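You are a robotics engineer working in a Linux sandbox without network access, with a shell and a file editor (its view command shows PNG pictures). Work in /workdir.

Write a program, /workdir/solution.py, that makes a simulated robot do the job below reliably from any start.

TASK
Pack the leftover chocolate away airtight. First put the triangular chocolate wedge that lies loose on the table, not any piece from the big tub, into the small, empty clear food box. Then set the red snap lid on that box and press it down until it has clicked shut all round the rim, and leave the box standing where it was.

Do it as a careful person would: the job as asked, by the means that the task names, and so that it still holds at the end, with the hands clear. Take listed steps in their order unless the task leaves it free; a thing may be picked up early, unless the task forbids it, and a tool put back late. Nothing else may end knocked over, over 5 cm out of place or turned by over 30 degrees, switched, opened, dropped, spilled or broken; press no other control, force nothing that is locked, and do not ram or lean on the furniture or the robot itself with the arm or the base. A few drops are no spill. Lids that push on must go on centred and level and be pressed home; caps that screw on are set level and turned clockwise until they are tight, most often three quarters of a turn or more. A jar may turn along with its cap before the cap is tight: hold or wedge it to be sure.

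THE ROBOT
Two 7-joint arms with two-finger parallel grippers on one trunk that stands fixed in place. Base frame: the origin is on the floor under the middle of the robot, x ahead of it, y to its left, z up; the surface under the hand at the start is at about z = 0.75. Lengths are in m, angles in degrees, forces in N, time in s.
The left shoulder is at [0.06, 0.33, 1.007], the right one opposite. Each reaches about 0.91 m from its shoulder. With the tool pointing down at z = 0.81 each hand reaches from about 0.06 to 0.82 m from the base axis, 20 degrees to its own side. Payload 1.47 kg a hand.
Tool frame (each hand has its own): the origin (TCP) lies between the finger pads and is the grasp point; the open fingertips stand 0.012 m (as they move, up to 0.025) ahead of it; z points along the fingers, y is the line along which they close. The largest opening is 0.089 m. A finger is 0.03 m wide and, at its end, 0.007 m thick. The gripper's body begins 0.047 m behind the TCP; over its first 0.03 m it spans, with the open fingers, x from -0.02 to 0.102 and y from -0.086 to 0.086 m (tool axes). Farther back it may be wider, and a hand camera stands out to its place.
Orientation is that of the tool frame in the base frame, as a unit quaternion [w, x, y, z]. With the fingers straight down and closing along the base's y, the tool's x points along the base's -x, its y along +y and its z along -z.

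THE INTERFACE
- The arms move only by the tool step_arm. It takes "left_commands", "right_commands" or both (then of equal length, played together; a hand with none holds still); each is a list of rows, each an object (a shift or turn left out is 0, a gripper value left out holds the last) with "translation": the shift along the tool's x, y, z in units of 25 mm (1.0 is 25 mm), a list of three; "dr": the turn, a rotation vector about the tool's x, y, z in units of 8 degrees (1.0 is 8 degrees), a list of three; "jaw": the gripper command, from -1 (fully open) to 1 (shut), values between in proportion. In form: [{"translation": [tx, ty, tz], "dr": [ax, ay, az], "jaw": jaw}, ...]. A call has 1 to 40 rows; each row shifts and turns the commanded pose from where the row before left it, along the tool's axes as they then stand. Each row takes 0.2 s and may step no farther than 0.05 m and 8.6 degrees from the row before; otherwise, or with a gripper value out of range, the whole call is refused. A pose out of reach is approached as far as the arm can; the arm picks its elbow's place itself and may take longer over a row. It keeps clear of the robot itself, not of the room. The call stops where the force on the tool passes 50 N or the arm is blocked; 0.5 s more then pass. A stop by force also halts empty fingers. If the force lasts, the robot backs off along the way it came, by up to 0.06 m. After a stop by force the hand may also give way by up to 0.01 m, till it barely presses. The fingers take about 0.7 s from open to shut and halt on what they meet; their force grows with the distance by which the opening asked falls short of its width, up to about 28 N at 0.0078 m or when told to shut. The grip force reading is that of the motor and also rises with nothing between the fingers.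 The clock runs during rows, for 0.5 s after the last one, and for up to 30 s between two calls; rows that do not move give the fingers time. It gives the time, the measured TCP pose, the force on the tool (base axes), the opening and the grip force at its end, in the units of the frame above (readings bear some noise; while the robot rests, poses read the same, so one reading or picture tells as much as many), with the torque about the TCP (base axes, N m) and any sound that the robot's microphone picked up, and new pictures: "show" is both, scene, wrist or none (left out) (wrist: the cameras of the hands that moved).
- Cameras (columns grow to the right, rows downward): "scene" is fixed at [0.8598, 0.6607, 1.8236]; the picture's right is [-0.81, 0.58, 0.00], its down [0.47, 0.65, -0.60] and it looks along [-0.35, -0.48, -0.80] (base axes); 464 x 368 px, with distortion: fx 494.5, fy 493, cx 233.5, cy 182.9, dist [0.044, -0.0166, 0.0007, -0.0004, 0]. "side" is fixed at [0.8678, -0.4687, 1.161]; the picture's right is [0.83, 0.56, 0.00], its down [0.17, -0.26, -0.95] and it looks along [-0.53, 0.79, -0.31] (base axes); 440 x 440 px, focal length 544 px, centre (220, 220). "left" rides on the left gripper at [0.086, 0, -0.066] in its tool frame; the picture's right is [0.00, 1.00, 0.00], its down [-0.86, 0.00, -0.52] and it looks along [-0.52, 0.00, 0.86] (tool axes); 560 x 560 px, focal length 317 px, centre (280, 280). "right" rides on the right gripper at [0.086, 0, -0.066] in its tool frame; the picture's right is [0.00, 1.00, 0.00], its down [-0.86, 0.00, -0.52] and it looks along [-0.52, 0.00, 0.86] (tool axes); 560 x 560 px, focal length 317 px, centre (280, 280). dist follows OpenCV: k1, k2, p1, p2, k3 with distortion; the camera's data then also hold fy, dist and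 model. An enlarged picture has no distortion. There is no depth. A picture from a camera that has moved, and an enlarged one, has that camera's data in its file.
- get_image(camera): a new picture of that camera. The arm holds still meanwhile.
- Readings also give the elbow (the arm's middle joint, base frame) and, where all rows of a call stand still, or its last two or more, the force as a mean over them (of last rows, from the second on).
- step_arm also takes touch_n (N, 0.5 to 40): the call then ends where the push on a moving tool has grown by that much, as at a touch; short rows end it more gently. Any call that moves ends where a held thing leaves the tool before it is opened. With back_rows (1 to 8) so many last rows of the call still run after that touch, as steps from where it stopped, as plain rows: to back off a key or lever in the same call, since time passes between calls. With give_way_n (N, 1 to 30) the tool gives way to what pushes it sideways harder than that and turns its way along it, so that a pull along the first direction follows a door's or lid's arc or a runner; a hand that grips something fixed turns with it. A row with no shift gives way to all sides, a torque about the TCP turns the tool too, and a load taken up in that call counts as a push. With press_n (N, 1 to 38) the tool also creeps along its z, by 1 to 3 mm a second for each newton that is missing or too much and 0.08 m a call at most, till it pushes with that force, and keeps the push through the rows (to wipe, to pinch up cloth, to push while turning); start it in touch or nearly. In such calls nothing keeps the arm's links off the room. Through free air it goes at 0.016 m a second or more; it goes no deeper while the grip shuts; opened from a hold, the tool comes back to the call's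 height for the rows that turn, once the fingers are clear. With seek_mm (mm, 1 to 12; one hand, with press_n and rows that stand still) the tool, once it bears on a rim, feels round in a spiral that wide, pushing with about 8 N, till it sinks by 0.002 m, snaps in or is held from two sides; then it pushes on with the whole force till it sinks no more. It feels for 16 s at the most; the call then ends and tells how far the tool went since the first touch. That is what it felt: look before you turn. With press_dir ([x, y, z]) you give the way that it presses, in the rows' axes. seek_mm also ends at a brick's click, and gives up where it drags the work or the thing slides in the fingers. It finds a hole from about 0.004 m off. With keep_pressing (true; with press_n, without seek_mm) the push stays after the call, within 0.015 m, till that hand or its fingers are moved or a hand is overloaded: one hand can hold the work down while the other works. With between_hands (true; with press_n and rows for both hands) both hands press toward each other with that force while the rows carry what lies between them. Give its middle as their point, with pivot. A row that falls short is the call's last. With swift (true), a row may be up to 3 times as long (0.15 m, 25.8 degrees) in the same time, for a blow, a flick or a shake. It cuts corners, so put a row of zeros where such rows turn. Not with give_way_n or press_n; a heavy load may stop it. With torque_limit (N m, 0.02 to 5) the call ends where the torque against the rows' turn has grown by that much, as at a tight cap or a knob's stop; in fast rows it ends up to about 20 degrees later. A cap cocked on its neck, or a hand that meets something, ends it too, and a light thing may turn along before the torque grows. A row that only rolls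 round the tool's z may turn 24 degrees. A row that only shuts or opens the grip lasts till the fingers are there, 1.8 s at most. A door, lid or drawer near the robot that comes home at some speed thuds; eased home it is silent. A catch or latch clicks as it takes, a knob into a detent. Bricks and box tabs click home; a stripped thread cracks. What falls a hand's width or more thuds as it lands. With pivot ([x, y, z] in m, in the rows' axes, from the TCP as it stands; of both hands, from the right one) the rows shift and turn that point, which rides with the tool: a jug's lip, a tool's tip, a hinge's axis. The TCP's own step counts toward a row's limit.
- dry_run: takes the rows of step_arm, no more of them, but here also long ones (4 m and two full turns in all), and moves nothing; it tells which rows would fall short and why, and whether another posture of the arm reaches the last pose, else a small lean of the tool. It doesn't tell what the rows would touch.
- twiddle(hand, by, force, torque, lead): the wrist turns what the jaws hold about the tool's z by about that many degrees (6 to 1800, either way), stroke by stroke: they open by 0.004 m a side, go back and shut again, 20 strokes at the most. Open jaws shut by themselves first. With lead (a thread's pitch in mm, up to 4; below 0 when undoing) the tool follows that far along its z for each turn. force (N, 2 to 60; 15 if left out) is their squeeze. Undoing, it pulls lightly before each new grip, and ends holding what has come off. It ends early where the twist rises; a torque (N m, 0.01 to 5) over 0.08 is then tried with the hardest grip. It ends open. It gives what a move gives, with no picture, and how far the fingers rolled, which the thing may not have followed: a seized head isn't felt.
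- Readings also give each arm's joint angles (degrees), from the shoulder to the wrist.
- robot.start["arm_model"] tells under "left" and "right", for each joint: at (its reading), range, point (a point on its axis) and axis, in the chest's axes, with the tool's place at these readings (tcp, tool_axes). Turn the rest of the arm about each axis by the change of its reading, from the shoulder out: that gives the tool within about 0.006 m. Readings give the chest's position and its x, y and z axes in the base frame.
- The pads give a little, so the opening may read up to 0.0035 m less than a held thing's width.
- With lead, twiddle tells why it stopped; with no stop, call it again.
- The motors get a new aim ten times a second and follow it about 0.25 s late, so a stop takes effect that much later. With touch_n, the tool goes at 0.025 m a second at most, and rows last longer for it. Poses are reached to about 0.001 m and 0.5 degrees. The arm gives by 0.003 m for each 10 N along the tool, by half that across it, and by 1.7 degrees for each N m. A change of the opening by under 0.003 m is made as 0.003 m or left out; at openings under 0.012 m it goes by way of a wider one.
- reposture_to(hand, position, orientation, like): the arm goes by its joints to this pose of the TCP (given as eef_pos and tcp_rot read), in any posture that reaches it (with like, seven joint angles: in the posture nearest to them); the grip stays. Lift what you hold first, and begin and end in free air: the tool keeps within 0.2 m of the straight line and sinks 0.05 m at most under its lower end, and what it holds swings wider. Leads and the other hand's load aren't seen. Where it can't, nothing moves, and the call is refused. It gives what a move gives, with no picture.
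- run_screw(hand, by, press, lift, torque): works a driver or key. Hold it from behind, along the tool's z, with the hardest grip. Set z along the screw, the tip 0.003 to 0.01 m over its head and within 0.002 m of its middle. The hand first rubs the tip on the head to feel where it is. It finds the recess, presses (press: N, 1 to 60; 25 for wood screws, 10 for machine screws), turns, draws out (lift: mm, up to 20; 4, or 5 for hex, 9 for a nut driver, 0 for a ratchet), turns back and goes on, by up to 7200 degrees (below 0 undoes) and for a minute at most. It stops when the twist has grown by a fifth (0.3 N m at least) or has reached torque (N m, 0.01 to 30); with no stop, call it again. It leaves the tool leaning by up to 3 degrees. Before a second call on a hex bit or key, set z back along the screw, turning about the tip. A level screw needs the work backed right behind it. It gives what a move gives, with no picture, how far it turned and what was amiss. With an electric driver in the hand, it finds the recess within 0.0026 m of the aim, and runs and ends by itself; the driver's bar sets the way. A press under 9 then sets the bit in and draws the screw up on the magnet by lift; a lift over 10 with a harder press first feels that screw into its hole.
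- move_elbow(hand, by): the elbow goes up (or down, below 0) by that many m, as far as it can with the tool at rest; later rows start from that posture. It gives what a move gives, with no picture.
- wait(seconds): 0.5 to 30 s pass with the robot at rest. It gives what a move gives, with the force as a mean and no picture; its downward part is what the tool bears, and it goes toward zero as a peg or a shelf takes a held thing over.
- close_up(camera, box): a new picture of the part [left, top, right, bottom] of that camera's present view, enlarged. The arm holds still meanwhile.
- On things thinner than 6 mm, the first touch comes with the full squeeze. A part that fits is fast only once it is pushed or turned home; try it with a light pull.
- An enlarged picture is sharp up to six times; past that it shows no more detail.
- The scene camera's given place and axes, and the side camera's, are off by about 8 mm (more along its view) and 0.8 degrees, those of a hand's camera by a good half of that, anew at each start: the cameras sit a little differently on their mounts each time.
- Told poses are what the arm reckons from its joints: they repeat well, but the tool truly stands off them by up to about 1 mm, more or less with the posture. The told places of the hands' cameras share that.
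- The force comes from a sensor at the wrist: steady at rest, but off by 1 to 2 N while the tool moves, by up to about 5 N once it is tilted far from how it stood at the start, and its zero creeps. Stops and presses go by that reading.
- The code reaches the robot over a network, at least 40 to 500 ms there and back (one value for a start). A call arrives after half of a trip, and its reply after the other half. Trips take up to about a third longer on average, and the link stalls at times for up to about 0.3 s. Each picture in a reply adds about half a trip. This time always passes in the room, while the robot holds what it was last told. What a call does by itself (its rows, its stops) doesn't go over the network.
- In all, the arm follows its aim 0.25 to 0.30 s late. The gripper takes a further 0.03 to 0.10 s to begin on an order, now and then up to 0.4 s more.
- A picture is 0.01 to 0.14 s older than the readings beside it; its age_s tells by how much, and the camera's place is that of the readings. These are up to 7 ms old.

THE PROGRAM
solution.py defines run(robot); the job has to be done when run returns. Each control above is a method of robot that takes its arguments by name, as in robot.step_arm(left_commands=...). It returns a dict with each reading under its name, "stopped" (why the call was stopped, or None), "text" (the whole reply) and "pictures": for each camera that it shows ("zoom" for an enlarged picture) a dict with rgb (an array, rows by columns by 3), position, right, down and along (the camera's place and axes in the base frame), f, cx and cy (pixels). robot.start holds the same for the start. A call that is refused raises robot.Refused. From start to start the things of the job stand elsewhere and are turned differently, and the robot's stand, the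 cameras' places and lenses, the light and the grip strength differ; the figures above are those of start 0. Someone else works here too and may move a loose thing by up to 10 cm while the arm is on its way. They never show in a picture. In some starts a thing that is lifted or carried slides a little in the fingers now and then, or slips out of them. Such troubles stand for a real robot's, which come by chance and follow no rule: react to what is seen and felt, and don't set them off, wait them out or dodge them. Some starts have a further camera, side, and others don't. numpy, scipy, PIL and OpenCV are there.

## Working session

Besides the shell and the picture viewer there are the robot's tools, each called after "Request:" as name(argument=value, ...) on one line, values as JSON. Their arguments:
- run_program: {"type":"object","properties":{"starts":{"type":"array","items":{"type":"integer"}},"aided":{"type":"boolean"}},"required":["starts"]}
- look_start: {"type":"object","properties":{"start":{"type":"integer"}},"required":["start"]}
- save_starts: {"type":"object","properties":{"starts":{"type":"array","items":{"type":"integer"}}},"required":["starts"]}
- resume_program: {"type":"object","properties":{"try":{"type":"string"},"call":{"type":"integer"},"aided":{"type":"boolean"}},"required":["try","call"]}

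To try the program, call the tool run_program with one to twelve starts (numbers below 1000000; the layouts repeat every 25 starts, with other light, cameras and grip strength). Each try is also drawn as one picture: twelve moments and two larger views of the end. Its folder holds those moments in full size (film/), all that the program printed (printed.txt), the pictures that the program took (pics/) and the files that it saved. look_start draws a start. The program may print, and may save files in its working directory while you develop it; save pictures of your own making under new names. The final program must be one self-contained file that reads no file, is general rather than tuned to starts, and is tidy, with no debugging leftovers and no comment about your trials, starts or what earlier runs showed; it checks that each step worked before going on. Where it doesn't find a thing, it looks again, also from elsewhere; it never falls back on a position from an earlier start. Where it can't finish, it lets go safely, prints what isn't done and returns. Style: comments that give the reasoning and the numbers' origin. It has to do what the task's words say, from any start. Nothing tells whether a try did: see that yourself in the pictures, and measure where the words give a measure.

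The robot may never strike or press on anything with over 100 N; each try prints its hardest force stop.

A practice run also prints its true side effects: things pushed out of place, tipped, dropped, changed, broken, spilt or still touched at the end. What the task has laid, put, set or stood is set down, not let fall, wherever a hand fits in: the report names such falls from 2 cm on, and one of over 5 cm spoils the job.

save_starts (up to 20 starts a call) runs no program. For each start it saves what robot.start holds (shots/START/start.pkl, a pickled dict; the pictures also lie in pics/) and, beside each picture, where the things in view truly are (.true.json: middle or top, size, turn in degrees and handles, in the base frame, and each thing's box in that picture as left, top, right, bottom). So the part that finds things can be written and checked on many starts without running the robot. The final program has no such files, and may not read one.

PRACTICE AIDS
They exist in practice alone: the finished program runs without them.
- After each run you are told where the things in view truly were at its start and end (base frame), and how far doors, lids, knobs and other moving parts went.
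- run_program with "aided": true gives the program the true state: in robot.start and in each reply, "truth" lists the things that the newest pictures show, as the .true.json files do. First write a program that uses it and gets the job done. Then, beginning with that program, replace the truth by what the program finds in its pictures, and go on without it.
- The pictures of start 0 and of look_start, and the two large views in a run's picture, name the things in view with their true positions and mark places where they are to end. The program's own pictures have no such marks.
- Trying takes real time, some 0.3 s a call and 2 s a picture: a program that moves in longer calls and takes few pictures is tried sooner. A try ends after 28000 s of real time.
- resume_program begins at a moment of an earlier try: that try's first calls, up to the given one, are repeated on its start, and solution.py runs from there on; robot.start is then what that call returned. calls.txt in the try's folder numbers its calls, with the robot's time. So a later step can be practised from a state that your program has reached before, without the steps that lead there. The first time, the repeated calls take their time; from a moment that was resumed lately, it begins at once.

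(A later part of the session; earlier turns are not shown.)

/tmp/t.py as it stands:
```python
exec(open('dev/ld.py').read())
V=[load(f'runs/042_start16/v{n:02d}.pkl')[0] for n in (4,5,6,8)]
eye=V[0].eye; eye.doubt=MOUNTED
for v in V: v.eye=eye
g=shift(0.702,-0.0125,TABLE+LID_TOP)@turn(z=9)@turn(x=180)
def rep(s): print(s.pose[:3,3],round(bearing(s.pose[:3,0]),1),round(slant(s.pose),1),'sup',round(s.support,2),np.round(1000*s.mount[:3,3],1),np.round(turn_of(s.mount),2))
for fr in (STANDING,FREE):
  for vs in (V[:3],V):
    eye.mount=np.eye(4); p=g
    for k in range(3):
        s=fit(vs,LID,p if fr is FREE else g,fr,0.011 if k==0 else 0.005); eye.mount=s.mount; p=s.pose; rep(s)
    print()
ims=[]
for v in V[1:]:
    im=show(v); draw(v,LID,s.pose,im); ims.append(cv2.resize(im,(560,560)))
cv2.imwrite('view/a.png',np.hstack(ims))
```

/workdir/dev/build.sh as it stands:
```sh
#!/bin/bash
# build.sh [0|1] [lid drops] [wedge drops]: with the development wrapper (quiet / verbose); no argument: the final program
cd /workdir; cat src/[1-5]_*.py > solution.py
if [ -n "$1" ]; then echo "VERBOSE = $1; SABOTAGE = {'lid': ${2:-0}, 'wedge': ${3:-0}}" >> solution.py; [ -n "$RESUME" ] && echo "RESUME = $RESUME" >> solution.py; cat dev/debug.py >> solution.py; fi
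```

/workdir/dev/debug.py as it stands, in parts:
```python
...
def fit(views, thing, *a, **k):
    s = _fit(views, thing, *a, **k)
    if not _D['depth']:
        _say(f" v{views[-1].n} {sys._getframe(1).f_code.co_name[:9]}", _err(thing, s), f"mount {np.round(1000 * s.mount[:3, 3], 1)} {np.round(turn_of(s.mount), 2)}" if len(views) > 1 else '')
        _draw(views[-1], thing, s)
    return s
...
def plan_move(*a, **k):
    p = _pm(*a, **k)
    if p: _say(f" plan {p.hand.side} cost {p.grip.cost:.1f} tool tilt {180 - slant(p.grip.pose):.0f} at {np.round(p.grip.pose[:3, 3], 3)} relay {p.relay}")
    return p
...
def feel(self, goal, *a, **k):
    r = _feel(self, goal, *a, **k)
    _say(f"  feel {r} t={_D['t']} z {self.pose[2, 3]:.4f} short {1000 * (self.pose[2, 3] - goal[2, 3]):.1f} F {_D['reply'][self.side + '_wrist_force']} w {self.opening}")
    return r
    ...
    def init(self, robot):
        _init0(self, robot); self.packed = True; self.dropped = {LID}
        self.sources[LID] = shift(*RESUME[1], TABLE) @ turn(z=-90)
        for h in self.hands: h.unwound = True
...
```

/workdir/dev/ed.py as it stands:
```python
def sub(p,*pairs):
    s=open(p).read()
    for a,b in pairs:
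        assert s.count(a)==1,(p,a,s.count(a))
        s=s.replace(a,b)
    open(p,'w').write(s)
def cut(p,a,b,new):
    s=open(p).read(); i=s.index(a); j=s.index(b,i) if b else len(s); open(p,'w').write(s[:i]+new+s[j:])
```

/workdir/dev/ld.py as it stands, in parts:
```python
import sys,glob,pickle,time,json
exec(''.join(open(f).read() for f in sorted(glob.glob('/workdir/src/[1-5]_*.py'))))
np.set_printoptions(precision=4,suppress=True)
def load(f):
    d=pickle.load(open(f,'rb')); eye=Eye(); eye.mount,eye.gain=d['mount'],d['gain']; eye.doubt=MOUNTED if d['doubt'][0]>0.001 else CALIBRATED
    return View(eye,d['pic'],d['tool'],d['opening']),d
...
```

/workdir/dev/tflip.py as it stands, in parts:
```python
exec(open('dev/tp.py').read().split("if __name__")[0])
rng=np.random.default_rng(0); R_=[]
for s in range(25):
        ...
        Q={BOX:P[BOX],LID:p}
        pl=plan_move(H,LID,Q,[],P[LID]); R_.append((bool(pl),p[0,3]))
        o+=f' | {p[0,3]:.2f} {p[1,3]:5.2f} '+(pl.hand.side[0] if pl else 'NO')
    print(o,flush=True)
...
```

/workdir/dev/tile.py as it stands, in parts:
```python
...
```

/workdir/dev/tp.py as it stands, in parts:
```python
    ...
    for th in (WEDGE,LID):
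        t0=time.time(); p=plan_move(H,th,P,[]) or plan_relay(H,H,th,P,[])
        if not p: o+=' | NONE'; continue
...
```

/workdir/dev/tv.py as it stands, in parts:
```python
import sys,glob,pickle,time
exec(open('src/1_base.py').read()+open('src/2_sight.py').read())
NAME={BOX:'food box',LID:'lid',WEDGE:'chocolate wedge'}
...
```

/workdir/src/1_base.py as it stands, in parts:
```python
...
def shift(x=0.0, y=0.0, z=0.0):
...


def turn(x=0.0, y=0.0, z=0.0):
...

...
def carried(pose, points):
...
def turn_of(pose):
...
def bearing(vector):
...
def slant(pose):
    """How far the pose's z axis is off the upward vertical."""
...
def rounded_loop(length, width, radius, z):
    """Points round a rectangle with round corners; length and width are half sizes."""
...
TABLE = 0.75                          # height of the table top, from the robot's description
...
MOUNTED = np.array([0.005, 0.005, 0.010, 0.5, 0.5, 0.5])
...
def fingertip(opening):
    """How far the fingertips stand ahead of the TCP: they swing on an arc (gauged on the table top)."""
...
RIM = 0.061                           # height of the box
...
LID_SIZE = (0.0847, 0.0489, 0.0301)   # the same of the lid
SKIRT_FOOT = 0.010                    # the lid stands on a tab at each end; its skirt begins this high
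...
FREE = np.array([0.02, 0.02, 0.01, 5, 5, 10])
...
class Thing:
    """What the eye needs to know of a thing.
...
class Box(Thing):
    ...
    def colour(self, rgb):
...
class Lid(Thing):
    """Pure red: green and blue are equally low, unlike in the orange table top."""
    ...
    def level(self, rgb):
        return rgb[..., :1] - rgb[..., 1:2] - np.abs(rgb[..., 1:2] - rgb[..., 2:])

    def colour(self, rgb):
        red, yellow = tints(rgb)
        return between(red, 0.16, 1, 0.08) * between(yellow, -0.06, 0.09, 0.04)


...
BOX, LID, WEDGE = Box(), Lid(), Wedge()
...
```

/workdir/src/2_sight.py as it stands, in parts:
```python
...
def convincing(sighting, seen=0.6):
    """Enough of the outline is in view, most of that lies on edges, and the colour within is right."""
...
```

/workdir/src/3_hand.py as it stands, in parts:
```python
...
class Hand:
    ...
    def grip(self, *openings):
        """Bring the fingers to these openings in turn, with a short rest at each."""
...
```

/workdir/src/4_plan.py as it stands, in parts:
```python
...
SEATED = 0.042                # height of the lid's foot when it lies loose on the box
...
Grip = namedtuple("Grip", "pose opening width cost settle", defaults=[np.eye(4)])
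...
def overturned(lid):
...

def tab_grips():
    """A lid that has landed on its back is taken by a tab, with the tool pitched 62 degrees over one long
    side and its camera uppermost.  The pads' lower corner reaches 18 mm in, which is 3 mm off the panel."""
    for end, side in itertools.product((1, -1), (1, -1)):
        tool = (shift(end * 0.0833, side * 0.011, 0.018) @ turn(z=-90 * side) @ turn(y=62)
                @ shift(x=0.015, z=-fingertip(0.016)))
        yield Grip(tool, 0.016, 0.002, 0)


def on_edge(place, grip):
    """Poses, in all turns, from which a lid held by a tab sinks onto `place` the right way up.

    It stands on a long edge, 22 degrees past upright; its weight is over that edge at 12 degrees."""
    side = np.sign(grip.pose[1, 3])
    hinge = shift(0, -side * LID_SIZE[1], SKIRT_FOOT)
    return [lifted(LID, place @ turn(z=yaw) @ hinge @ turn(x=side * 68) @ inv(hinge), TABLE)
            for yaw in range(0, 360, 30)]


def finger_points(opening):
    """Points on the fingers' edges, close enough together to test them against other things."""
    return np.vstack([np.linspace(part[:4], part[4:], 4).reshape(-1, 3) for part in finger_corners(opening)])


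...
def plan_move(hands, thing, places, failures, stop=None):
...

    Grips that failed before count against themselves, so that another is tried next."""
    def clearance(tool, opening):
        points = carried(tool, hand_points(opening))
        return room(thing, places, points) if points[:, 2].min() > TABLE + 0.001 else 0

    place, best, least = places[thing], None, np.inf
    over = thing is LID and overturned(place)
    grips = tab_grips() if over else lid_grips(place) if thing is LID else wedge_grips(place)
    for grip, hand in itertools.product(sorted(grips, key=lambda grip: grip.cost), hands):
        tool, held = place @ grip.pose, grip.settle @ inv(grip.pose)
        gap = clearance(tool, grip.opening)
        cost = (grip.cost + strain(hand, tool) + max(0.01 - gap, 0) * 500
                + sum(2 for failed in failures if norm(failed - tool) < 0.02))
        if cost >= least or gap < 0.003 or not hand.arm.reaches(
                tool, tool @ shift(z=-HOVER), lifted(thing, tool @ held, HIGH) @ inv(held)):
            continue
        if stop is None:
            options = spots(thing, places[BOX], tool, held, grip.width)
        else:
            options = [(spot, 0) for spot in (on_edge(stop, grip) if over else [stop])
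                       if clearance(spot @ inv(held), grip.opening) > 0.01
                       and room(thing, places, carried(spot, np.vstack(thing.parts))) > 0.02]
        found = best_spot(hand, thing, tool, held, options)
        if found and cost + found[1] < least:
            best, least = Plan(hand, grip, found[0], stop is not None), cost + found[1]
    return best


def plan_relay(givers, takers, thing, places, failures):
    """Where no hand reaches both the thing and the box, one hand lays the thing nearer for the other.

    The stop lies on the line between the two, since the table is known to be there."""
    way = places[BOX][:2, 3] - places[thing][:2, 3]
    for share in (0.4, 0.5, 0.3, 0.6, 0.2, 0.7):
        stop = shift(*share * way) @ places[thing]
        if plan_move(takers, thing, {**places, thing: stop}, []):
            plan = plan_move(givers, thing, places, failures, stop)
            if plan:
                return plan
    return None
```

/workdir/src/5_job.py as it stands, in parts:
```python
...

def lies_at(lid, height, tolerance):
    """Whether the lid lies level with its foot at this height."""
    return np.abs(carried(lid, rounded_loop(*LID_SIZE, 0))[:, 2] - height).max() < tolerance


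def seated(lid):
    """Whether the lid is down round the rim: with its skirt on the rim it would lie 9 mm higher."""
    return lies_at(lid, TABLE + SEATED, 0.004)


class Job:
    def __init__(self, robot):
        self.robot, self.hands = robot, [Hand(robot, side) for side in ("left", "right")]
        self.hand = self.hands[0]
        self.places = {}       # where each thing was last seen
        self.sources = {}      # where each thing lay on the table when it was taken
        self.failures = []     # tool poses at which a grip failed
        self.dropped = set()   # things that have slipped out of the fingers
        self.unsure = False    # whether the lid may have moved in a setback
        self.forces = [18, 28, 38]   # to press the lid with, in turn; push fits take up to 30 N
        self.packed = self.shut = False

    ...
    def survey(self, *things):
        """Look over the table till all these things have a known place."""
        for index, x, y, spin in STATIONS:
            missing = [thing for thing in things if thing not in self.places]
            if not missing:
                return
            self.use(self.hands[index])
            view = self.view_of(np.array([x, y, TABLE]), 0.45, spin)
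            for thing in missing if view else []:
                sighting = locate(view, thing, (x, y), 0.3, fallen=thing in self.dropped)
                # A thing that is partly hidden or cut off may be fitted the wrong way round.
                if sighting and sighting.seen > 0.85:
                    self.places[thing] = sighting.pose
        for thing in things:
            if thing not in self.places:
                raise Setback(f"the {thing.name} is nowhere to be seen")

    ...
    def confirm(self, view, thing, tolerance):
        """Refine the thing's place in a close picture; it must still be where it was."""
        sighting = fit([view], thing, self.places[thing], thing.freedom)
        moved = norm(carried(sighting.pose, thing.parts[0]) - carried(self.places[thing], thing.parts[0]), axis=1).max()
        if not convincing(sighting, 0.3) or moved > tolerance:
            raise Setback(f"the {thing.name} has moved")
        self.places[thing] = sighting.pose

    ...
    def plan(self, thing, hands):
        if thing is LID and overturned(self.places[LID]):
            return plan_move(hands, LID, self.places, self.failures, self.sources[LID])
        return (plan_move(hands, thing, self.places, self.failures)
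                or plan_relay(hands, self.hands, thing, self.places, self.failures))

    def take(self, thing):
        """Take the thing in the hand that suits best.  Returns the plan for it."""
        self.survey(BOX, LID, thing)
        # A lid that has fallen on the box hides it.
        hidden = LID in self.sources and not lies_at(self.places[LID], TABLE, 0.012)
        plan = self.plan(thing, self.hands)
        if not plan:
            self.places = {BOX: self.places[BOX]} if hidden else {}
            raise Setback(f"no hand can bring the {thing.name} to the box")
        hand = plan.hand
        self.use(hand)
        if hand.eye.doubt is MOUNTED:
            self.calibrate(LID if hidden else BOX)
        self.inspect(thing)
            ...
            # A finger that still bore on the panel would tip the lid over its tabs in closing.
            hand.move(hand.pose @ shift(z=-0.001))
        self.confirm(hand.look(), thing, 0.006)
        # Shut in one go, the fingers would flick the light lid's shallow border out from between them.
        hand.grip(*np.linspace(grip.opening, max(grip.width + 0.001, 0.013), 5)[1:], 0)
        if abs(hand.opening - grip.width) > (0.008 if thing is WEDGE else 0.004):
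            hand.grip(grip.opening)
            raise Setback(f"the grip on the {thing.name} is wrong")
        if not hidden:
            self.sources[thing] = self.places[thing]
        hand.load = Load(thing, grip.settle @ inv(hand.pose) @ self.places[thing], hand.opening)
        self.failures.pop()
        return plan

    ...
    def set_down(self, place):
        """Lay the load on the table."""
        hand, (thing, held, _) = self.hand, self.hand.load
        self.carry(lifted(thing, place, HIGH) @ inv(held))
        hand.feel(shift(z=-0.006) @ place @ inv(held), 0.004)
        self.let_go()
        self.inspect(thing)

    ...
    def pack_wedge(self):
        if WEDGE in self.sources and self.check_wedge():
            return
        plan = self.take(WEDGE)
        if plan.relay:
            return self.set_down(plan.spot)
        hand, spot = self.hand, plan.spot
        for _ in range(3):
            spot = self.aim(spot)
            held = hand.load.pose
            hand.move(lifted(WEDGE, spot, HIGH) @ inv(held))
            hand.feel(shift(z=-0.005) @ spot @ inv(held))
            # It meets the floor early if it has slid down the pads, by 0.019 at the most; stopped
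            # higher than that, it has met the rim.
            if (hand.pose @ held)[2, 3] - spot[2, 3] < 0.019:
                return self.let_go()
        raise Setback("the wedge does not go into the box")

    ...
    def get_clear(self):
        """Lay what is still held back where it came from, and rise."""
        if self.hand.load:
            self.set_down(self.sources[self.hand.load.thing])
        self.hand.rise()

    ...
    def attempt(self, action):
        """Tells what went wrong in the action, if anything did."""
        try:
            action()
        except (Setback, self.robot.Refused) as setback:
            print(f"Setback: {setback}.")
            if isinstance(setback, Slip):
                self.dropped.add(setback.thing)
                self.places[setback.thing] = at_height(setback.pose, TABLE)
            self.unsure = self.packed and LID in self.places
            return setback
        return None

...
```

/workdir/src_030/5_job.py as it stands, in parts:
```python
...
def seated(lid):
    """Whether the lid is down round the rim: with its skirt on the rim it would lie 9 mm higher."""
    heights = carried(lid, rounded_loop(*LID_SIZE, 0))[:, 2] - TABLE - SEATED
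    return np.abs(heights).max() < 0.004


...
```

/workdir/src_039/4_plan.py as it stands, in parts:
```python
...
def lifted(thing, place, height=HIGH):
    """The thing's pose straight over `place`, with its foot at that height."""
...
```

View /workdir/view/a.png

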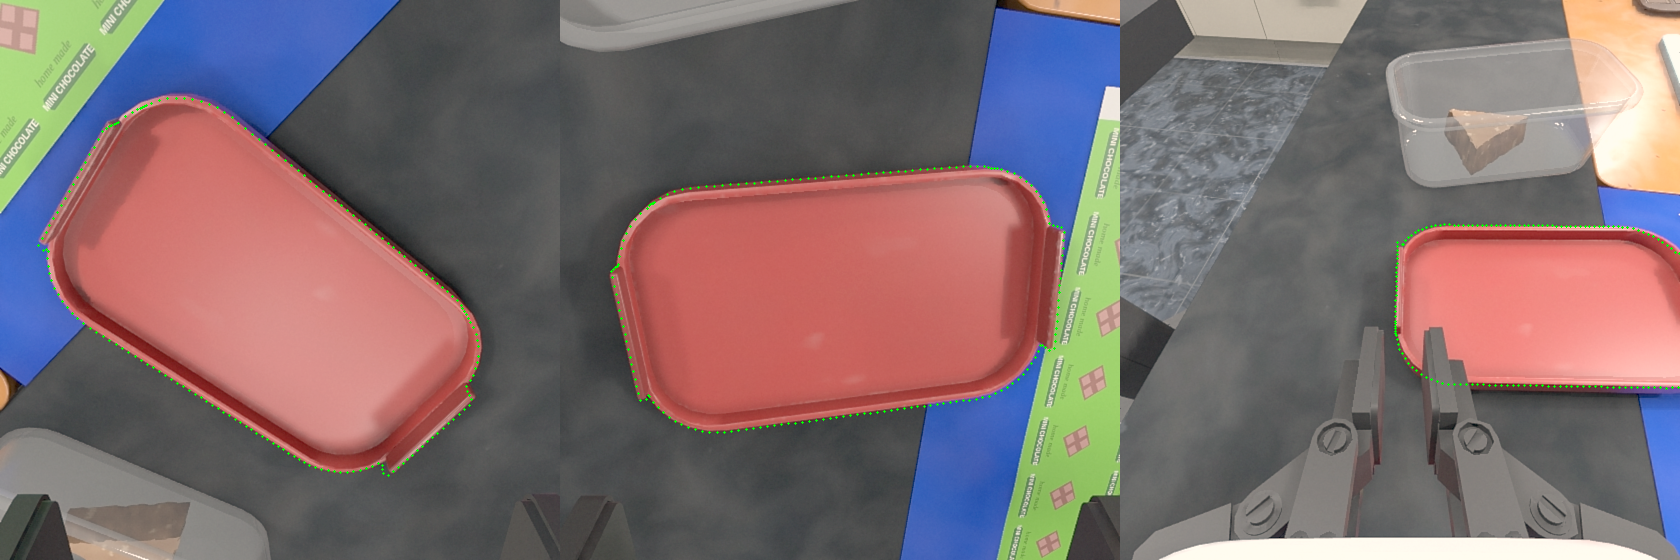

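```bash
cd /workdir; export OMP_NUM_THREADS=1 OPENBLAS_NUM_THREADS=1; python - <<'EOF'
exec(open('dev/ed.py').read())
sub('src/1_base.py',('''        return rgb[..., :1] - rgb[..., 1:2] - np.abs(rgb[..., 1:2] - rgb[..., 2:])
''','''        return rgb[..., :1] - rgb[..., 1:2] - np.abs(rgb[..., 1:2] - rgb[..., 2:])

    def edge(self, profiles):
        """An edge with more red beyond it is only a step from light to shade."""
        return super().edge(profiles) * (1 - 0.9 * np.roll(self.colour(profiles), -5, axis=1))
'''))
EOF
python /tmp/t.py | head -16; cat > /tmp/t2.py <<'EOF'
exec(open('dev/ld.py').read())
new=Lid.edge; D=[]
for f in sorted(glob.glob('runs/039_*/v*.pkl')+glob.glob('runs/04[01]*/v*.pkl')):
    v,d=load(f); t=d['truth'].get('lid')
    if not t or v.eye.doubt is MOUNTED: continue
    if d['load']:
        if d['load'][0]!='lid': continue
        g=d['tool']@d['load'][1]
    elif t['tilt']==0: g=shift(*np.array(t['centre'])-[0,0,0.0183])@turn(z=t['yaw'])
    else: continue
    S=[]
    for e in (Thing.edge,new):
        Lid.edge=e; S.append(fit([v],LID,g,FREE))
    if S[0].seen<0.5 or S[0].support<0.6: continue
    e=inv(S[0].pose)@S[1].pose
    D.append(np.r_[1000*e[:3,3],turn_of(e),S[0].support,S[1].support])
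    if norm(D[-1][:3])>0.7 or S[1].support<S[0].support-0.05: print(f,np.round(D[-1],2),d['load'] is not None)
D=np.array(D); print(len(D),D.mean(0).round(2),D.std(0).round(2))
EOF
python /tmp/t2.py
```

```text
[ 0.7033 -0.0127  0.777 ] 9.2 180.0 sup 0.89 [-0.8 -2.8 -8. ] [ 0.25 -0.01 -0.45]
[ 0.7033 -0.0127  0.777 ] 9.5 180.0 sup 0.9 [-1.3 -2.8 -8. ] [ 0.26  0.12 -0.72]
[ 0.7033 -0.0127  0.777 ] 9.8 180.0 sup 0.9 [-1.6 -2.8 -8. ] [ 0.26  0.21 -0.92]

[ 0.7032 -0.0127  0.777 ] 9.0 180.0 sup 0.84 [-0.3 -2.8 -8.1] [ 0.28 -0.15 -0.21]
[ 0.7032 -0.0127  0.777 ] 9.0 180.0 sup 0.84 [-0.3 -2.7 -8.1] [ 0.29 -0.15 -0.23]
[ 0.7032 -0.0127  0.777 ] 9.0 180.0 sup 0.84 [-0.3 -2.7 -8.1] [ 0.29 -0.15 -0.23]

[ 0.7032 -0.0128  0.7779] 9.0 179.7 sup 0.9 [-0.1 -2.8 -8.8] [ 0.17 -0.2  -0.24]
[ 0.7032 -0.0128  0.7781] 9.1 179.7 sup 0.9 [-0.2 -2.7 -9. ] [ 0.19 -0.16 -0.32]
[ 0.7032 -0.0128  0.7781] 9.2 179.7 sup 0.9 [-0.3 -2.6 -9. ] [ 0.19 -0.13 -0.4 ]

[ 0.7033 -0.0126  0.7768] 8.9 179.9 sup 0.85 [-0.2 -3.  -8. ] [ 0.25 -0.2  -0.13]
[ 0.7033 -0.0126  0.7769] 8.9 179.9 sup 0.85 [-0.2 -2.9 -8. ] [ 0.25 -0.2  -0.14]
[ 0.7033 -0.0126  0.7769] 8.9 179.9 sup 0.85 [-0.2 -2.9 -8. ] [ 0.26 -0.2  -0.15]

runs/039_start23/v10.pkl [-0.06  0.27  0.88  0.31 -0.5   0.04  1.    0.99] False
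runs/039_start23/v15.pkl [ 0.32 -0.02  0.04 -0.07  0.13  0.05  0.91  0.85] False
runs/039_start27/v18.pkl [-0.03  0.62  1.17  1.48 -0.21  0.21  0.95  0.97] True
runs/039_start3/v15.pkl [ 0.36 -0.05  0.09 -0.14  0.1   0.03  0.92  0.87] False
runs/039_start3/v20.pkl [ 1.14 -0.12  0.35 -0.48  0.02  0.07  0.95  0.94] False
runs/039_start3/v24.pkl [ 1.73 -0.18  0.44 -0.62  0.13  0.1   0.87  0.95] False
runs/041_start10/v12.pkl [ 1.43 -0.11  0.28 -0.43  0.5   0.16  0.85  0.88] False
runs/041_start10/v13.pkl [ 1.1  -0.08  0.21 -0.38  0.17  0.1   0.76  0.97] False
164 [ 0.05  0.    0.03 -0.    0.    0.01  0.98  0.98] [0.22 0.06 0.13 0.15 0.07 0.03 0.04 0.03]
```

View /workdir/view/a.png

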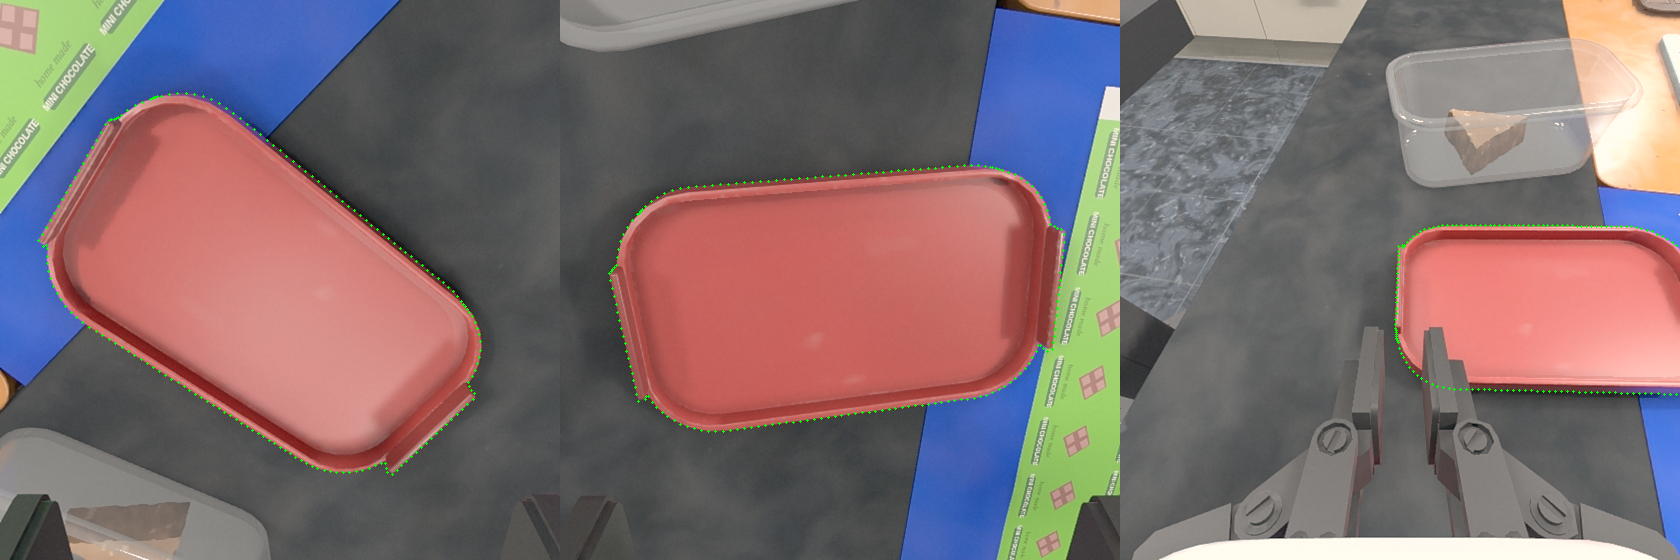

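```bash
cd /workdir; export OMP_NUM_THREADS=1 OPENBLAS_NUM_THREADS=1; python - <<'EOF'
exec(open('dev/ed.py').read())
sub('src/5_job.py',
('''        # A lid that has fallen on the box hides it.
        hidden = LID in self.sources and not lies_at(self.places[LID], TABLE, 0.012)
''','''        # A lid that has fallen on the box hides it; it then reaches higher than the rim.
        hidden = LID in self.sources and carried(self.places[LID], LID.parts[0])[:, 2].max() > TABLE + RIM - 0.01
'''),
('''        if not hidden:
            self.sources[thing]''','''        if thing is WEDGE or (by_border and not hidden):
            self.sources[thing]'''))
EOF
RESUME="(16,(0.65,-0.102))" dev/build.sh 0
```

```text
(no output)
```

Request:
resume_program(try="041_start16", call=56, aided=true)

```text
start 16: the program ran to its end; ended at 409 s after 127 calls; force stops 0; side effects: none; picture: runs/043_start16/film.png
truly, at the start (base frame, m): chocolate wedge middle [0.765, 0.42, 0.761], turned -65.0 degrees; food box middle [0.667, 0.127, 0.78], turned -163.0 degrees; lid middle [0.65, -0.102, 0.768], turned -90.0 degrees
truly, at the end (base frame, m): chocolate wedge middle [0.663, 0.116, 0.765], turned -88.0 degrees; food box middle [0.67, 0.126, 0.78], turned -163.0 degrees
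truly, parts that move: gas knob turns from 0 (shut) to 170 (open) degrees: 0 at the start, 0 to 0 on the way, 0 at the end; cartridge lever slides from 0 (shut) to 34 (open) mm: 34 at the start, 34 to 34 on the way, 34 at the end
  SETBACK t=187.4 v8 the fingers did not get down round the lid
  SETBACK t=215.4 v12 the lid has moved
Done: the wedge is in the box and the lid has clicked shut.
end t=409.1 pictures 31 lid [0.67, 0.126, 0.809] -163.0
```

```bash
cd /workdir; cut -c1-150 runs/043_start16/log.txt | sed -n '/v7 /,/v20 /p' | cut -c1-150; python dev/tile.py view/a.png 4 380 runs/043_start16/o08.jpg runs/043_start16/o1[1-7].jpg
```

```text
 v7 locate lid seen 1.00 sup 0.98 col 0.98 at [ 0.7029 -0.0126  0.7789] yaw 8.6 tilt 179.6 err [1.  0.3 2.6] -0.4 truetilt 180
 plan right cost 0.0 tool tilt 118 at [-0.083  0.026 -0.007] relay True
     mv 2 d [ 0.   0.5 -0.1] off [ 0.2  0.1 -0.8] [ 0.26  0.12 -0.06]  at [ 0.6511 -0.0394  0.9301] w 0.0155 t 172.2
     mv 19 d [-20.7 -50.8 -49.9] off [ 0.1  0.5 -0.8] [ 0.21 -0.11 -0.05]  at [ 0.6304 -0.0902  0.8802] w 0.0155 t 176.8
     mv 19 d [  0.2  -0.4 -73. ] off [ 0.6  0.5 -0.6] [ 0.03 -0.24 -0.07]  at [ 0.6306 -0.0906  0.8072] w 0.0155 t 181.5
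  feel False t=181.5 z 0.8072 short 0.2 F [0.0, 0.4, 0.3] w 0.0155
 v8 confirm lid seen 0.70 sup 0.85 col 0.95 at [ 0.7018 -0.0155  0.7768] yaw 8.2 tilt 178.9 err [-0.  -2.2  0.5] -0.8 truetilt 180 
     mv 23 d [ -5.2  23.6 -15.7] off [  3.1 -13.    8.2] [-0.67 -0.02  0.42] STOP at [ 0.6254 -0.067   0.7915] w 0.0155 t 186.1
     mv 9 d [ 0.6 -0.5 -0.3] off [  2.9 -14.    8.5] [-0.51  0.14  0.33] STOP at [ 0.626  -0.0675  0.7912] w 0.0155 t 187.4
  feel True t=187.4 z 0.7912 short 8.5 F [0.1, 0.4, 0.9] w 0.0155
  SETBACK t=187.4 v8 the fingers did not get down round the lid
     mv 9 d [-0.2  0.2 88.6] off [-0.2  0.2 -0.2] [-0.1  -0.12  0.02]  at [ 0.6258 -0.0673  0.8798] w 0.0155 t 190.0
     mv 19 d [28.6 28.7 55.8] off [-0.   0.3 -0.1] [ 0.18 -0.13 -0.22]  at [ 0.6544 -0.0386  0.9356] w 0.0155 t 194.6
 v9 locate lid seen 0.87 sup 0.99 col 0.98 at [ 0.7028 -0.0114  0.7791] yaw -171.4 tilt 179.6 err [ 0.8 -0.5  2.8] -0.4 truetilt 180
take t=194.6 right lid
 plan right cost 0.0 tool tilt 118 at [ 0.083 -0.026 -0.007] relay True
     mv 2 d [0.8 3.1 1.7] off [ 0.1  0.  -0.5] [ 0.45 -0.06 -0.08]  at [ 0.6552 -0.0355  0.9373] w 0.0155 t 196.9
 v10 locate lid seen 0.86 sup 0.99 col 0.98 at [ 0.7028 -0.0112  0.7789] yaw -171.4 tilt 179.5 err [ 0.9 -0.4  2.6] -0.4 truetilt 180
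 plan right cost 0.0 tool tilt 118 at [ 0.083 -0.026 -0.007] relay True
     mv 2 d [ 0.  -0.2  0. ] off [ 0.1 -0.2 -0.5] [ 0.45 -0.06 -0.08]  at [ 0.6552 -0.0357  0.9373] w 0.0155 t 199.2
     mv 19 d [-25.1 -52.5 -56.3] off [-0.   0.8  0.1] [ 0.3   0.13 -0.26]  at [ 0.6301 -0.0882  0.881 ] w 0.0155 t 203.8
     mv 19 d [  0.6  -1.3 -73. ] off [0.3 0.5 0.6] [ 0.15  0.32 -0.44]  at [ 0.6307 -0.0895  0.808 ] w 0.0155 t 208.4
  feel False t=208.4 z 0.8080 short 0.5 F [0.0, 0.3, 0.5] w 0.0155
 v11 confirm lid seen 0.69 sup 0.83 col 0.95 at [ 0.7016 -0.0142  0.7782] yaw -171.6 tilt 179.5 err [-0.3 -3.4  1.9] -0.6 truetilt 180 
     mv 23 d [ -6.   24.7 -16.7] off [  2.2 -11.9   6.8] [ 0.18  0.01 -0.35] STOP at [ 0.6247 -0.0648  0.7913] w 0.0155 t 213.1
     mv 7 d [-1.9 13.  -5.7] off [-0.2  0.6  0.3] [0.17 0.24 0.13]  at [ 0.6228 -0.0518  0.7856] w 0.0155 t 215.4
  feel False t=215.4 z 0.7856 short 0.3 F [0.1, 0.3, 0.4] w 0.0155
 v12 confirm lid seen 0.47 sup 0.99 col 0.95 at [ 0.7006 -0.0146  0.7744] yaw -171.3 tilt 177.6 err [-0.5 -1.9 -1.9] -0.3 truetilt 180 
  SETBACK t=215.4 v12 the lid has moved
     mv 9 d [-0.3 -0.3 94.8] off [-0.1 -0.   0.8] [0.17 0.24 0.13]  at [ 0.6225 -0.0521  0.8804] w 0.0155 t 218.4
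     mv 19 d [31.4 14.3 56.6] off [0.2 0.  0.8] [0.27 0.04 0.37]  at [ 0.6539 -0.0378  0.937 ] w 0.0155 t 223.0
 v13 locate lid seen 0.87 sup 0.99 col 0.98 at [ 0.7022 -0.0117  0.7792] yaw -171.2 tilt 179.5 err [1.2 0.2 2.9] -0.2 truetilt 180
take t=223.0 right lid
 plan right cost 0.0 tool tilt 118 at [ 0.083 -0.026 -0.007] relay True
     mv 2 d [1.4 2.4 1. ] off [1.1 0.2 1. ] [-0.2   0.08  0.01]  at [ 0.6553 -0.0354  0.938 ] w 0.0155 t 225.1
 v14 locate lid seen 0.87 sup 0.99 col 0.98 at [ 0.7024 -0.0118  0.7788] yaw -171.2 tilt 179.3 err [ 1.4 -0.   2.5] -0.2 truetilt 180
 plan right cost 0.0 tool tilt 118 at [ 0.083 -0.026 -0.007] relay True
     mv 2 d [-0.2  0.  -0.1] off [0.9 0.2 0.9] [-0.07  0.12 -0.08]  at [ 0.6551 -0.0354  0.9379] w 0.0155 t 227.4
     mv 19 d [-25.7 -54.4 -58.1] off [-0.  -0.1  0.8] [0.04 0.07 0.24]  at [ 0.6294 -0.0898  0.8798] w 0.0155 t 232.0
     mv 19 d [ -0.1   0.5 -71.6] off [-0.9  0.1  1.3] [0.14 0.12 0.06]  at [ 0.6293 -0.0893  0.8082] w 0.0155 t 236.6
  feel False t=236.6 z 0.8082 short 0.5 F [-0.1, 0.6, 0.4] w 0.0155
 v15 confirm lid seen 0.69 sup 0.86 col 0.95 at [ 0.7009 -0.0147  0.7767] yaw -171.6 tilt 178.7 err [ 0.1 -2.3  0.4] -0.6 truetilt 180 
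     mv 23 d [ -5.6  26.7 -18.2] off [ 0.4 -9.4  9. ] [-0.7  -0.06  0.25] STOP at [ 0.6237 -0.0626  0.79  ] w 0.0155 t 241.7
     mv 7 d [ 0.3  1.6 -1.7] off [ 1.7 -8.   5.8] [-0.29  0.22  0.23] STOP at [ 0.624  -0.061   0.7883] w 0.0155 t 243.2
     mv 6 d [ 0.   0.8 -1.2] off [ 1.7 -7.2  4.6] [-0.29  0.22  0.23] STOP at [ 0.624  -0.0602  0.7871] w 0.0155 t 244.5
     mv 5 d [-0.4  3.8 -2.4] off [ 1.3 -3.4  2.2] [-0.05 -0.04  0.07] STOP at [ 0.6236 -0.0564  0.7847] w 0.0155 t 246.3
  feel True t=246.3 z 0.7847 short 2.2 F [0.0, 0.4, 1.0] w 0.0155
 v16 confirm lid seen 0.41 sup 1.00 col 0.97 at [ 0.6983 -0.0159  0.7747] yaw -171.9 tilt 177.7 err [-0.5 -2.2 -1.6] -0.9 truetilt 180 
     mv 10 d [-0.6  0.5  2.7] off [-0.6  0.5  2.7] [ 0.26 -0.09  0.02]  at [ 0.623  -0.0559  0.7874] w 0.0036 t 250.0
set_down t=250.0 right
     mv 30 d [-53.6 -42.8  98.1] off [-1.3  0.1  0.6] [ 0.04 -0.23 -0.24]  at [ 0.5694 -0.0987  0.8855] w 0.0036 t 256.8
     mv 20 d [  0.4  -0.3 -74.3] off [-1.2 -0.   5.6] [-0.18 -0.36 -0.5 ] STOP at [ 0.5698 -0.099   0.8112] w 0.0036 t 261.7
     mv 2 d [ 0.1  0.2 -0.1] off [-0.1 -0.   4.8] [-0.29 -0.14 -0.08] STOP at [ 0.5699 -0.0988  0.8111] w 0.0036 t 263.0
  feel True t=263.0 z 0.8111 short 4.8 F [-0.2, 0.0, 0.5] w 0.0036
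let_go t=263.0 right
     mv 2 d [-0.1 -0.1  2.1] off [-0.1 -0.1  0.1] [-0.  0.  0.]  at [ 0.5698 -0.0989  0.8132] w 0.0036 t 264.2
     mv 2 d [-0.1  0.1 -0.4] off [-0.2  0.  -0.3] [0.18 0.1  0.22]  at [ 0.5697 -0.0988  0.8128] w 0.016 t 265.6
     mv 25 d [ 0.5 53.9 44.7] off [-0.1 -0.6  0.4] [0.18 0.1  0.22]  at [ 0.5702 -0.0449  0.8575] w 0.016 t 271.4
     mv 3 d [-0.2  0.2 22.1] off [-0.3 -0.4  0. ] [0.18 0.1  0.22]  at [ 0.57   -0.0447  0.8796] w 0.016 t 272.9
     mv 19 d [  29.8 -120.6  106.1] off [ 1.3 -1.8 -1.1] [0.23 0.13 0.16]  at [ 0.5998 -0.1653  0.9857] w 0.016 t 277.5
 v17 locate lid seen 0.92 sup 1.00 col 1.00 at [ 0.6418 -0.1169  0.7521] yaw 14.1 tilt 2.2 err [ 1.4 -0.3  2.4] 0.1 truetilt 0
take t=277.5 right lid
 plan left cost 0.2 tool tilt 0 at [0.    0.042 0.049] relay False
     mv 14 d [-248.9 -335.3   64.4] off [ 3.3 -3.3 -1.9] [0.46 0.36 0.39]  at [ 0.3509 -0.5006  1.0501] w 0.016 t 282.3
     mv 14 d [ 267.  -357.6  -53.8] off [-0.  -0.3  0.1] [-0.03 -0.04 -0.06]  at [0.6168 0.1431 0.9959] w 0.0 t 285.9
 v18 locate box seen 0.84 sup 0.97 col 1.00 at [0.6656 0.1224 0.75  ] yaw 17.2 tilt 0.0 err [-1.4 -4.6  0.5] 0.2 truetilt 0
     mv 7 d [14.5 19.1 50.6] off [ 0.8 -0.8 -0. ] [-0.14  0.04 -0.26]  at [0.6313 0.1622 1.0465] w 0.0 t 288.7
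 v19 locate box seen 0.98 sup 0.97 col 1.00 at [0.6647 0.1221 0.75  ] yaw 17.2 tilt 0.0 err [-2.3 -4.9  0.5] 0.2 truetilt 0
     mv 10 d [ 33.2 -38.2 -81.1] off [ 0.3  0.4 -0.7] [-0.06  0.07 -0.06]  at [0.6645 0.124  0.9654] w 0.0 t 292.0
 v20 calibrate box seen 0.94 sup 0.94 col 0.98 at [0.6674 0.1265 0.75  ] yaw 17.6 tilt 0.0 err [ 0.4 -0.5  0.5] 0.6 truetilt 0 mount [ -4.    5.9 -12.
```

View /workdir/view/a.png

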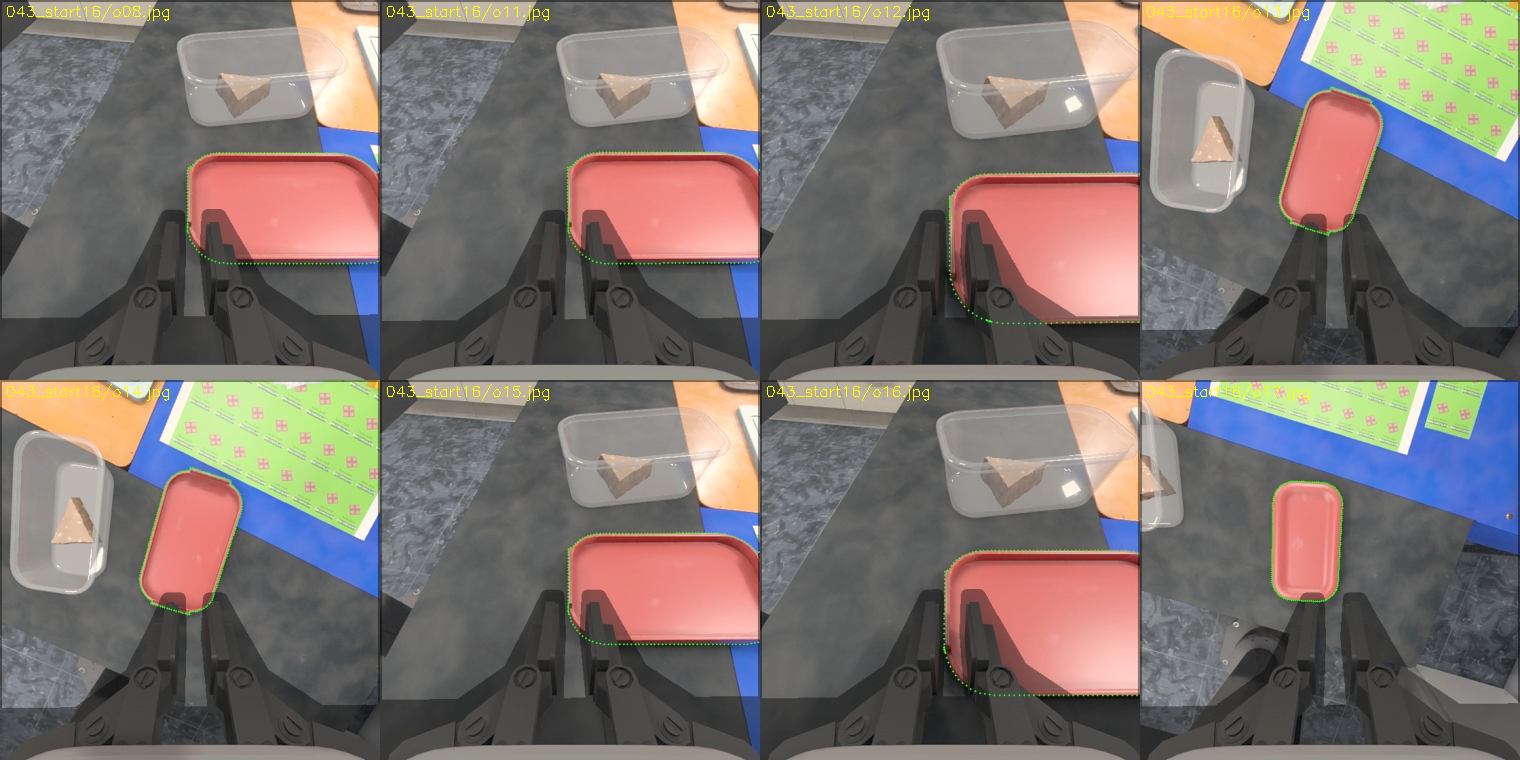

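```bash
cd /workdir; export OMP_NUM_THREADS=1 OPENBLAS_NUM_THREADS=1; python - <<'EOF'
exec(open('dev/ed.py').read())
cut('src/4_plan.py','def tab_grips(','def finger_points(','''def tab_grips():
    """A lid that has landed on its back is taken by a tab, with the pads' lower corner 3 mm off the panel.

    To turn it over, the tool starts pitched by 62 degrees over one long side, camera uppermost.  Where
    there is no room for that, a steeper grip first brings the lid into the open."""
    for end, side, (pitch, cost) in itertools.product((1, -1), (1, -1), ((62, 0), (0, 8), (30, 9))):
        tool = (shift(end * 0.082, side * 0.011, 0.018) @ turn(z=-90 * side) @ turn(y=pitch)
                @ shift(x=0.015, z=-fingertip(0.026)))
        yield Grip(tool, 0.026, 0.0035, cost)


def tab_spots(stop, grip):
    """How a lid that is held by a tab may be left at the stop: still on its back or, if the grip allows,
    on a long edge and 22 degrees past upright.  From 12 degrees on it sinks the right way up."""
    if slant(grip.pose) < 45:
        return [stop @ turn(z=half_turn) @ LID.rests[1] for half_turn in (0, 180)]
    side = np.sign(grip.pose[1, 3])
    hinge = shift(0, -side * LID_SIZE[1], SKIRT_FOOT)
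    return [lifted(LID, stop @ turn(z=yaw) @ hinge @ turn(x=side * 68) @ inv(hinge), TABLE)
            for yaw in range(0, 360, 30)]


''')
sub('src/4_plan.py',('''            options = [(spot, 0) for spot in (on_edge(stop, grip) if over else [stop])
                       if clearance(spot @ inv(held), grip.opening) > 0.01
''','''            ways = tab_spots(stop, grip) if over else [stop, stop @ turn(z=180)] if thing is LID else [stop]
            options = [(spot, 0) for spot in ways if clearance(spot @ inv(held), grip.opening) > 0.01
'''),
('''    grips = tab_grips() if over''','''    if over and stop is None:
        return None
    grips = tab_grips() if over'''))
cut('src/4_plan.py','def plan_relay(',None,'''def plan_relay(givers, takers, thing, places, failures, origin):
    """Where the thing cannot go to the box in one grip, it is first laid where a hand can take it from.

    That stop lies on the line from its origin to the box, since the table is known to be there."""
    way = places[BOX][:2, 3] - origin[:2, 3]
    for share in (0.3, 0.15, 0.45, 0, 0.6):
        stop = shift(*share * way) @ origin
        plan = plan_move(givers, thing, places, failures, stop)
        if plan and plan_move(takers, thing, {**places, thing: stop}, []):
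            return plan
    return None
''')
sub('src/5_job.py',
('''        self.sources = {}      # where each thing lay on the table when it was taken
''','''        self.origins = {}      # where each thing was first seen
'''),
('''        self.dropped = set()   # things that have slipped out of the fingers
''','''        self.handled = set()   # things that have been taken, and may since lie any way up
'''),
('''                    self.places[thing] = sighting.pose
        for thing in things:''','''                    self.places[thing] = sighting.pose
                    self.origins.setdefault(thing, sighting.pose)
        for thing in things:'''),
('''        if thing is LID and overturned(self.places[LID]):
            return plan_move(hands, LID, self.places, self.failures, self.sources[LID])
''','''        origin = flat(self.origins[LID]) if thing is LID else self.places[WEDGE]
'''),
('self.hands, thing, self.places, self.failures))','self.hands, thing, self.places, self.failures, origin))'),
('hidden = LID in self.sources and','hidden = LID in self.handled and'),
('''        if thing is WEDGE or (by_border and not hidden):
            self.sources[thing] = self.places[thing]
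''','''        self.handled.add(thing)
'''),
('if WEDGE in self.sources and','if WEDGE in self.handled and'),
('self.set_down(self.sources[self.hand.load.thing])','self.set_down(self.places[self.hand.load.thing])'),
('''        """Lay the load on the table."""''','''        """Lower the load at that place till it rests on something."""'''),
('hand.feel(shift(z=-0.006) @ place @ inv(held), 0.004)','hand.feel(lifted(thing, place, TABLE - 0.006) @ inv(held), 0.004)'),
('''                self.dropped.add(setback.thing)
''',''),
('''        moved = norm(carried(sighting.pose, thing.parts[0]) - carried(self.places[thing], thing.parts[0]), axis=1).max()
        if not convincing(sighting, 0.3) or moved > tolerance:
''','''        moves = carried(sighting.pose, thing.parts[0]) - carried(self.places[thing], thing.parts[0])
        if not convincing(sighting, 0.3) or norm(moves, axis=1).mean() > tolerance:
'''),
('''def lies_at(lid, height, tolerance):
    """Whether the lid lies level with its foot at this height."""
    return np.abs(carried(lid, rounded_loop(*LID_SIZE, 0))[:, 2] - height).max() < tolerance


''','''def flat(place):
    """The same place and heading, level on the table."""
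    return shift(*place[:2, 3], TABLE) @ turn(z=bearing(place[:3, 0]))


'''),
('''    return lies_at(lid, TABLE + SEATED, 0.004)''','''    heights = carried(lid, rounded_loop(*LID_SIZE, 0))[:, 2]
    return not overturned(lid) and np.abs(heights - TABLE - SEATED).max() < 0.004'''))
s=open('src/5_job.py').read().replace('self.dropped','self.handled'); open('src/5_job.py','w').write(s)
sub('dev/debug.py',("self.dropped = {LID}","self.handled = {LID}"),("self.sources[LID]","self.origins[LID]"))
sub('dev/tflip.py',("pl=plan_move(H,LID,Q,[],P[LID])","pl=plan_relay(H,H,LID,Q,[],P[LID])"),("(pl.hand.side[0] if pl","(pl.hand.side[0]+str(pl.grip.cost) if pl"))
sub('dev/tp.py',("plan_relay(H,H,th,P,[])","plan_relay(H,H,th,P,[],P[th])"))
sub('dev/tlean.py',("pl=plan_move(H,LID,Q,[],P[LID])","pl=plan_relay(H,H,LID,Q,[],P[LID])"))
EOF
(time python dev/tflip.py | cut -c1-140 | tail -16) 2>&1 & python dev/tp.py | cut -c1-150 | awk '{print}' | grep -c "NONE\|RELAY"; python dev/tlean.py | tail -4; wait
```

```text
0
10 box 0.64 0.19 | 0.78  0.15 l9 | 0.50  0.24 r0 | 0.79  0.16 l9 | 0.51  0.21 r0 | 0.78  0.13 l0 | 0.52  0.21 l0
11 box 0.66 0.26 | 0.76  0.18 l8 | 0.75  0.20 l9 | 0.58  0.35 l8 | 0.74  0.16 l8 | 0.54  0.32 l0 | 0.78  0.17 l0
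12 box 0.45 0.04 | 0.29  0.06 l0 | 0.61  0.04 r0 | 0.30  0.05 r0 | 0.59  0.07 r8 | 0.35  0.04 r0 | 0.58  0.02 r8
13 box 0.46 0.28 | 0.50  0.14 r0 | 0.44  0.43 l0 | 0.47  0.41 l0 | 0.48  0.14 r0 | 0.47  0.14 l0 | 0.47  0.13 r0
14 box 0.49 0.03 | 0.59 -0.02 r8 | 0.60  0.02 r8 | 0.65  0.01 r0 | 0.63 -0.02 r8 | 0.35  0.05 r0 | 0.61  0.03 r8
15 box 0.53 0.21 | 0.49  0.37 l0 | 0.54  0.07 l0 | 0.53  0.06 r0 | 0.56  0.07 r0 | 0.55  0.34 l0 | 0.56  0.07 r0
16 box 0.67 0.13 | 0.73  0.02 r0 | 0.61  0.22 l0 | 0.71  0.01 r8 | 0.61  0.27 l0 | 0.60  0.26 r0 | 0.62  0.22 l0
17 box 0.62 0.20 | 0.61  0.36 l0 | 0.68  0.09 r8 | 0.58  0.31 l0 | 0.63  0.06 r0 | 0.56  0.34 l0 | 0.57  0.33 l0
18 box 0.68 0.09 | 0.54  0.05 r0 | 0.81  0.12 l9 | 0.55  0.05 r0 | 0.82  0.12 l9 | 0.80  0.12 l9 | 0.82  0.10 l9
19 box 0.55 0.10 | 0.63 -0.02 r8 | 0.62 -0.01 r0 | 0.46  0.22 r0 | 0.63  0.00 r8 | 0.44  0.17 r8 | 0.43  0.19 r0
20 box 0.51 0.12 | 0.63  0.04 r8 | 0.41  0.17 r0 | 0.41  0.17 r0 | 0.62  0.06 r0 | 0.39  0.19 r0 | 0.39  0.19 r0
21 box 0.57 0.18 | 0.69  0.25 l8 | 0.68  0.24 l8 | 0.67  0.25 l8 | 0.67  0.27 l8 | 0.70  0.28 l8 | 0.47  0.10 r0
22 box 0.62 0.16 | 0.66  0.32 l0 | 0.68  0.30 l0 | 0.55  0.05 r0 | 0.58  0.06 l0 | 0.61  0.06 l0 | 0.66  0.29 l9
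23 box 0.53 0.04 | 0.50 -0.12 r0 | 0.53 -0.08 r0 | 0.50 -0.09 r0 | 0.58  0.18 l0 | 0.56  0.18 l0 | 0.49 -0.10 r0
24 box 0.59 0.13 | 0.52  0.24 l0 | 0.53  0.26 l0 | 0.67  0.02 r0 | 0.50  0.26 l0 | 0.55  0.23 l0 | 0.68  0.01 r0
1.0 1.0

real	0m39.708s
user	0m37.905s
sys	0m0.108s
('long', True) {'D': 71, 'S': 1}
('short', True) {'D': 28}
('long', False) {'D': 32, 'NONE': 3}
('short', False) {'D': 14, 'NONE': 1}
```

```bash
cd /workdir; dev/build.sh 0; cp -r src src_044
```

```text
(no output)
```

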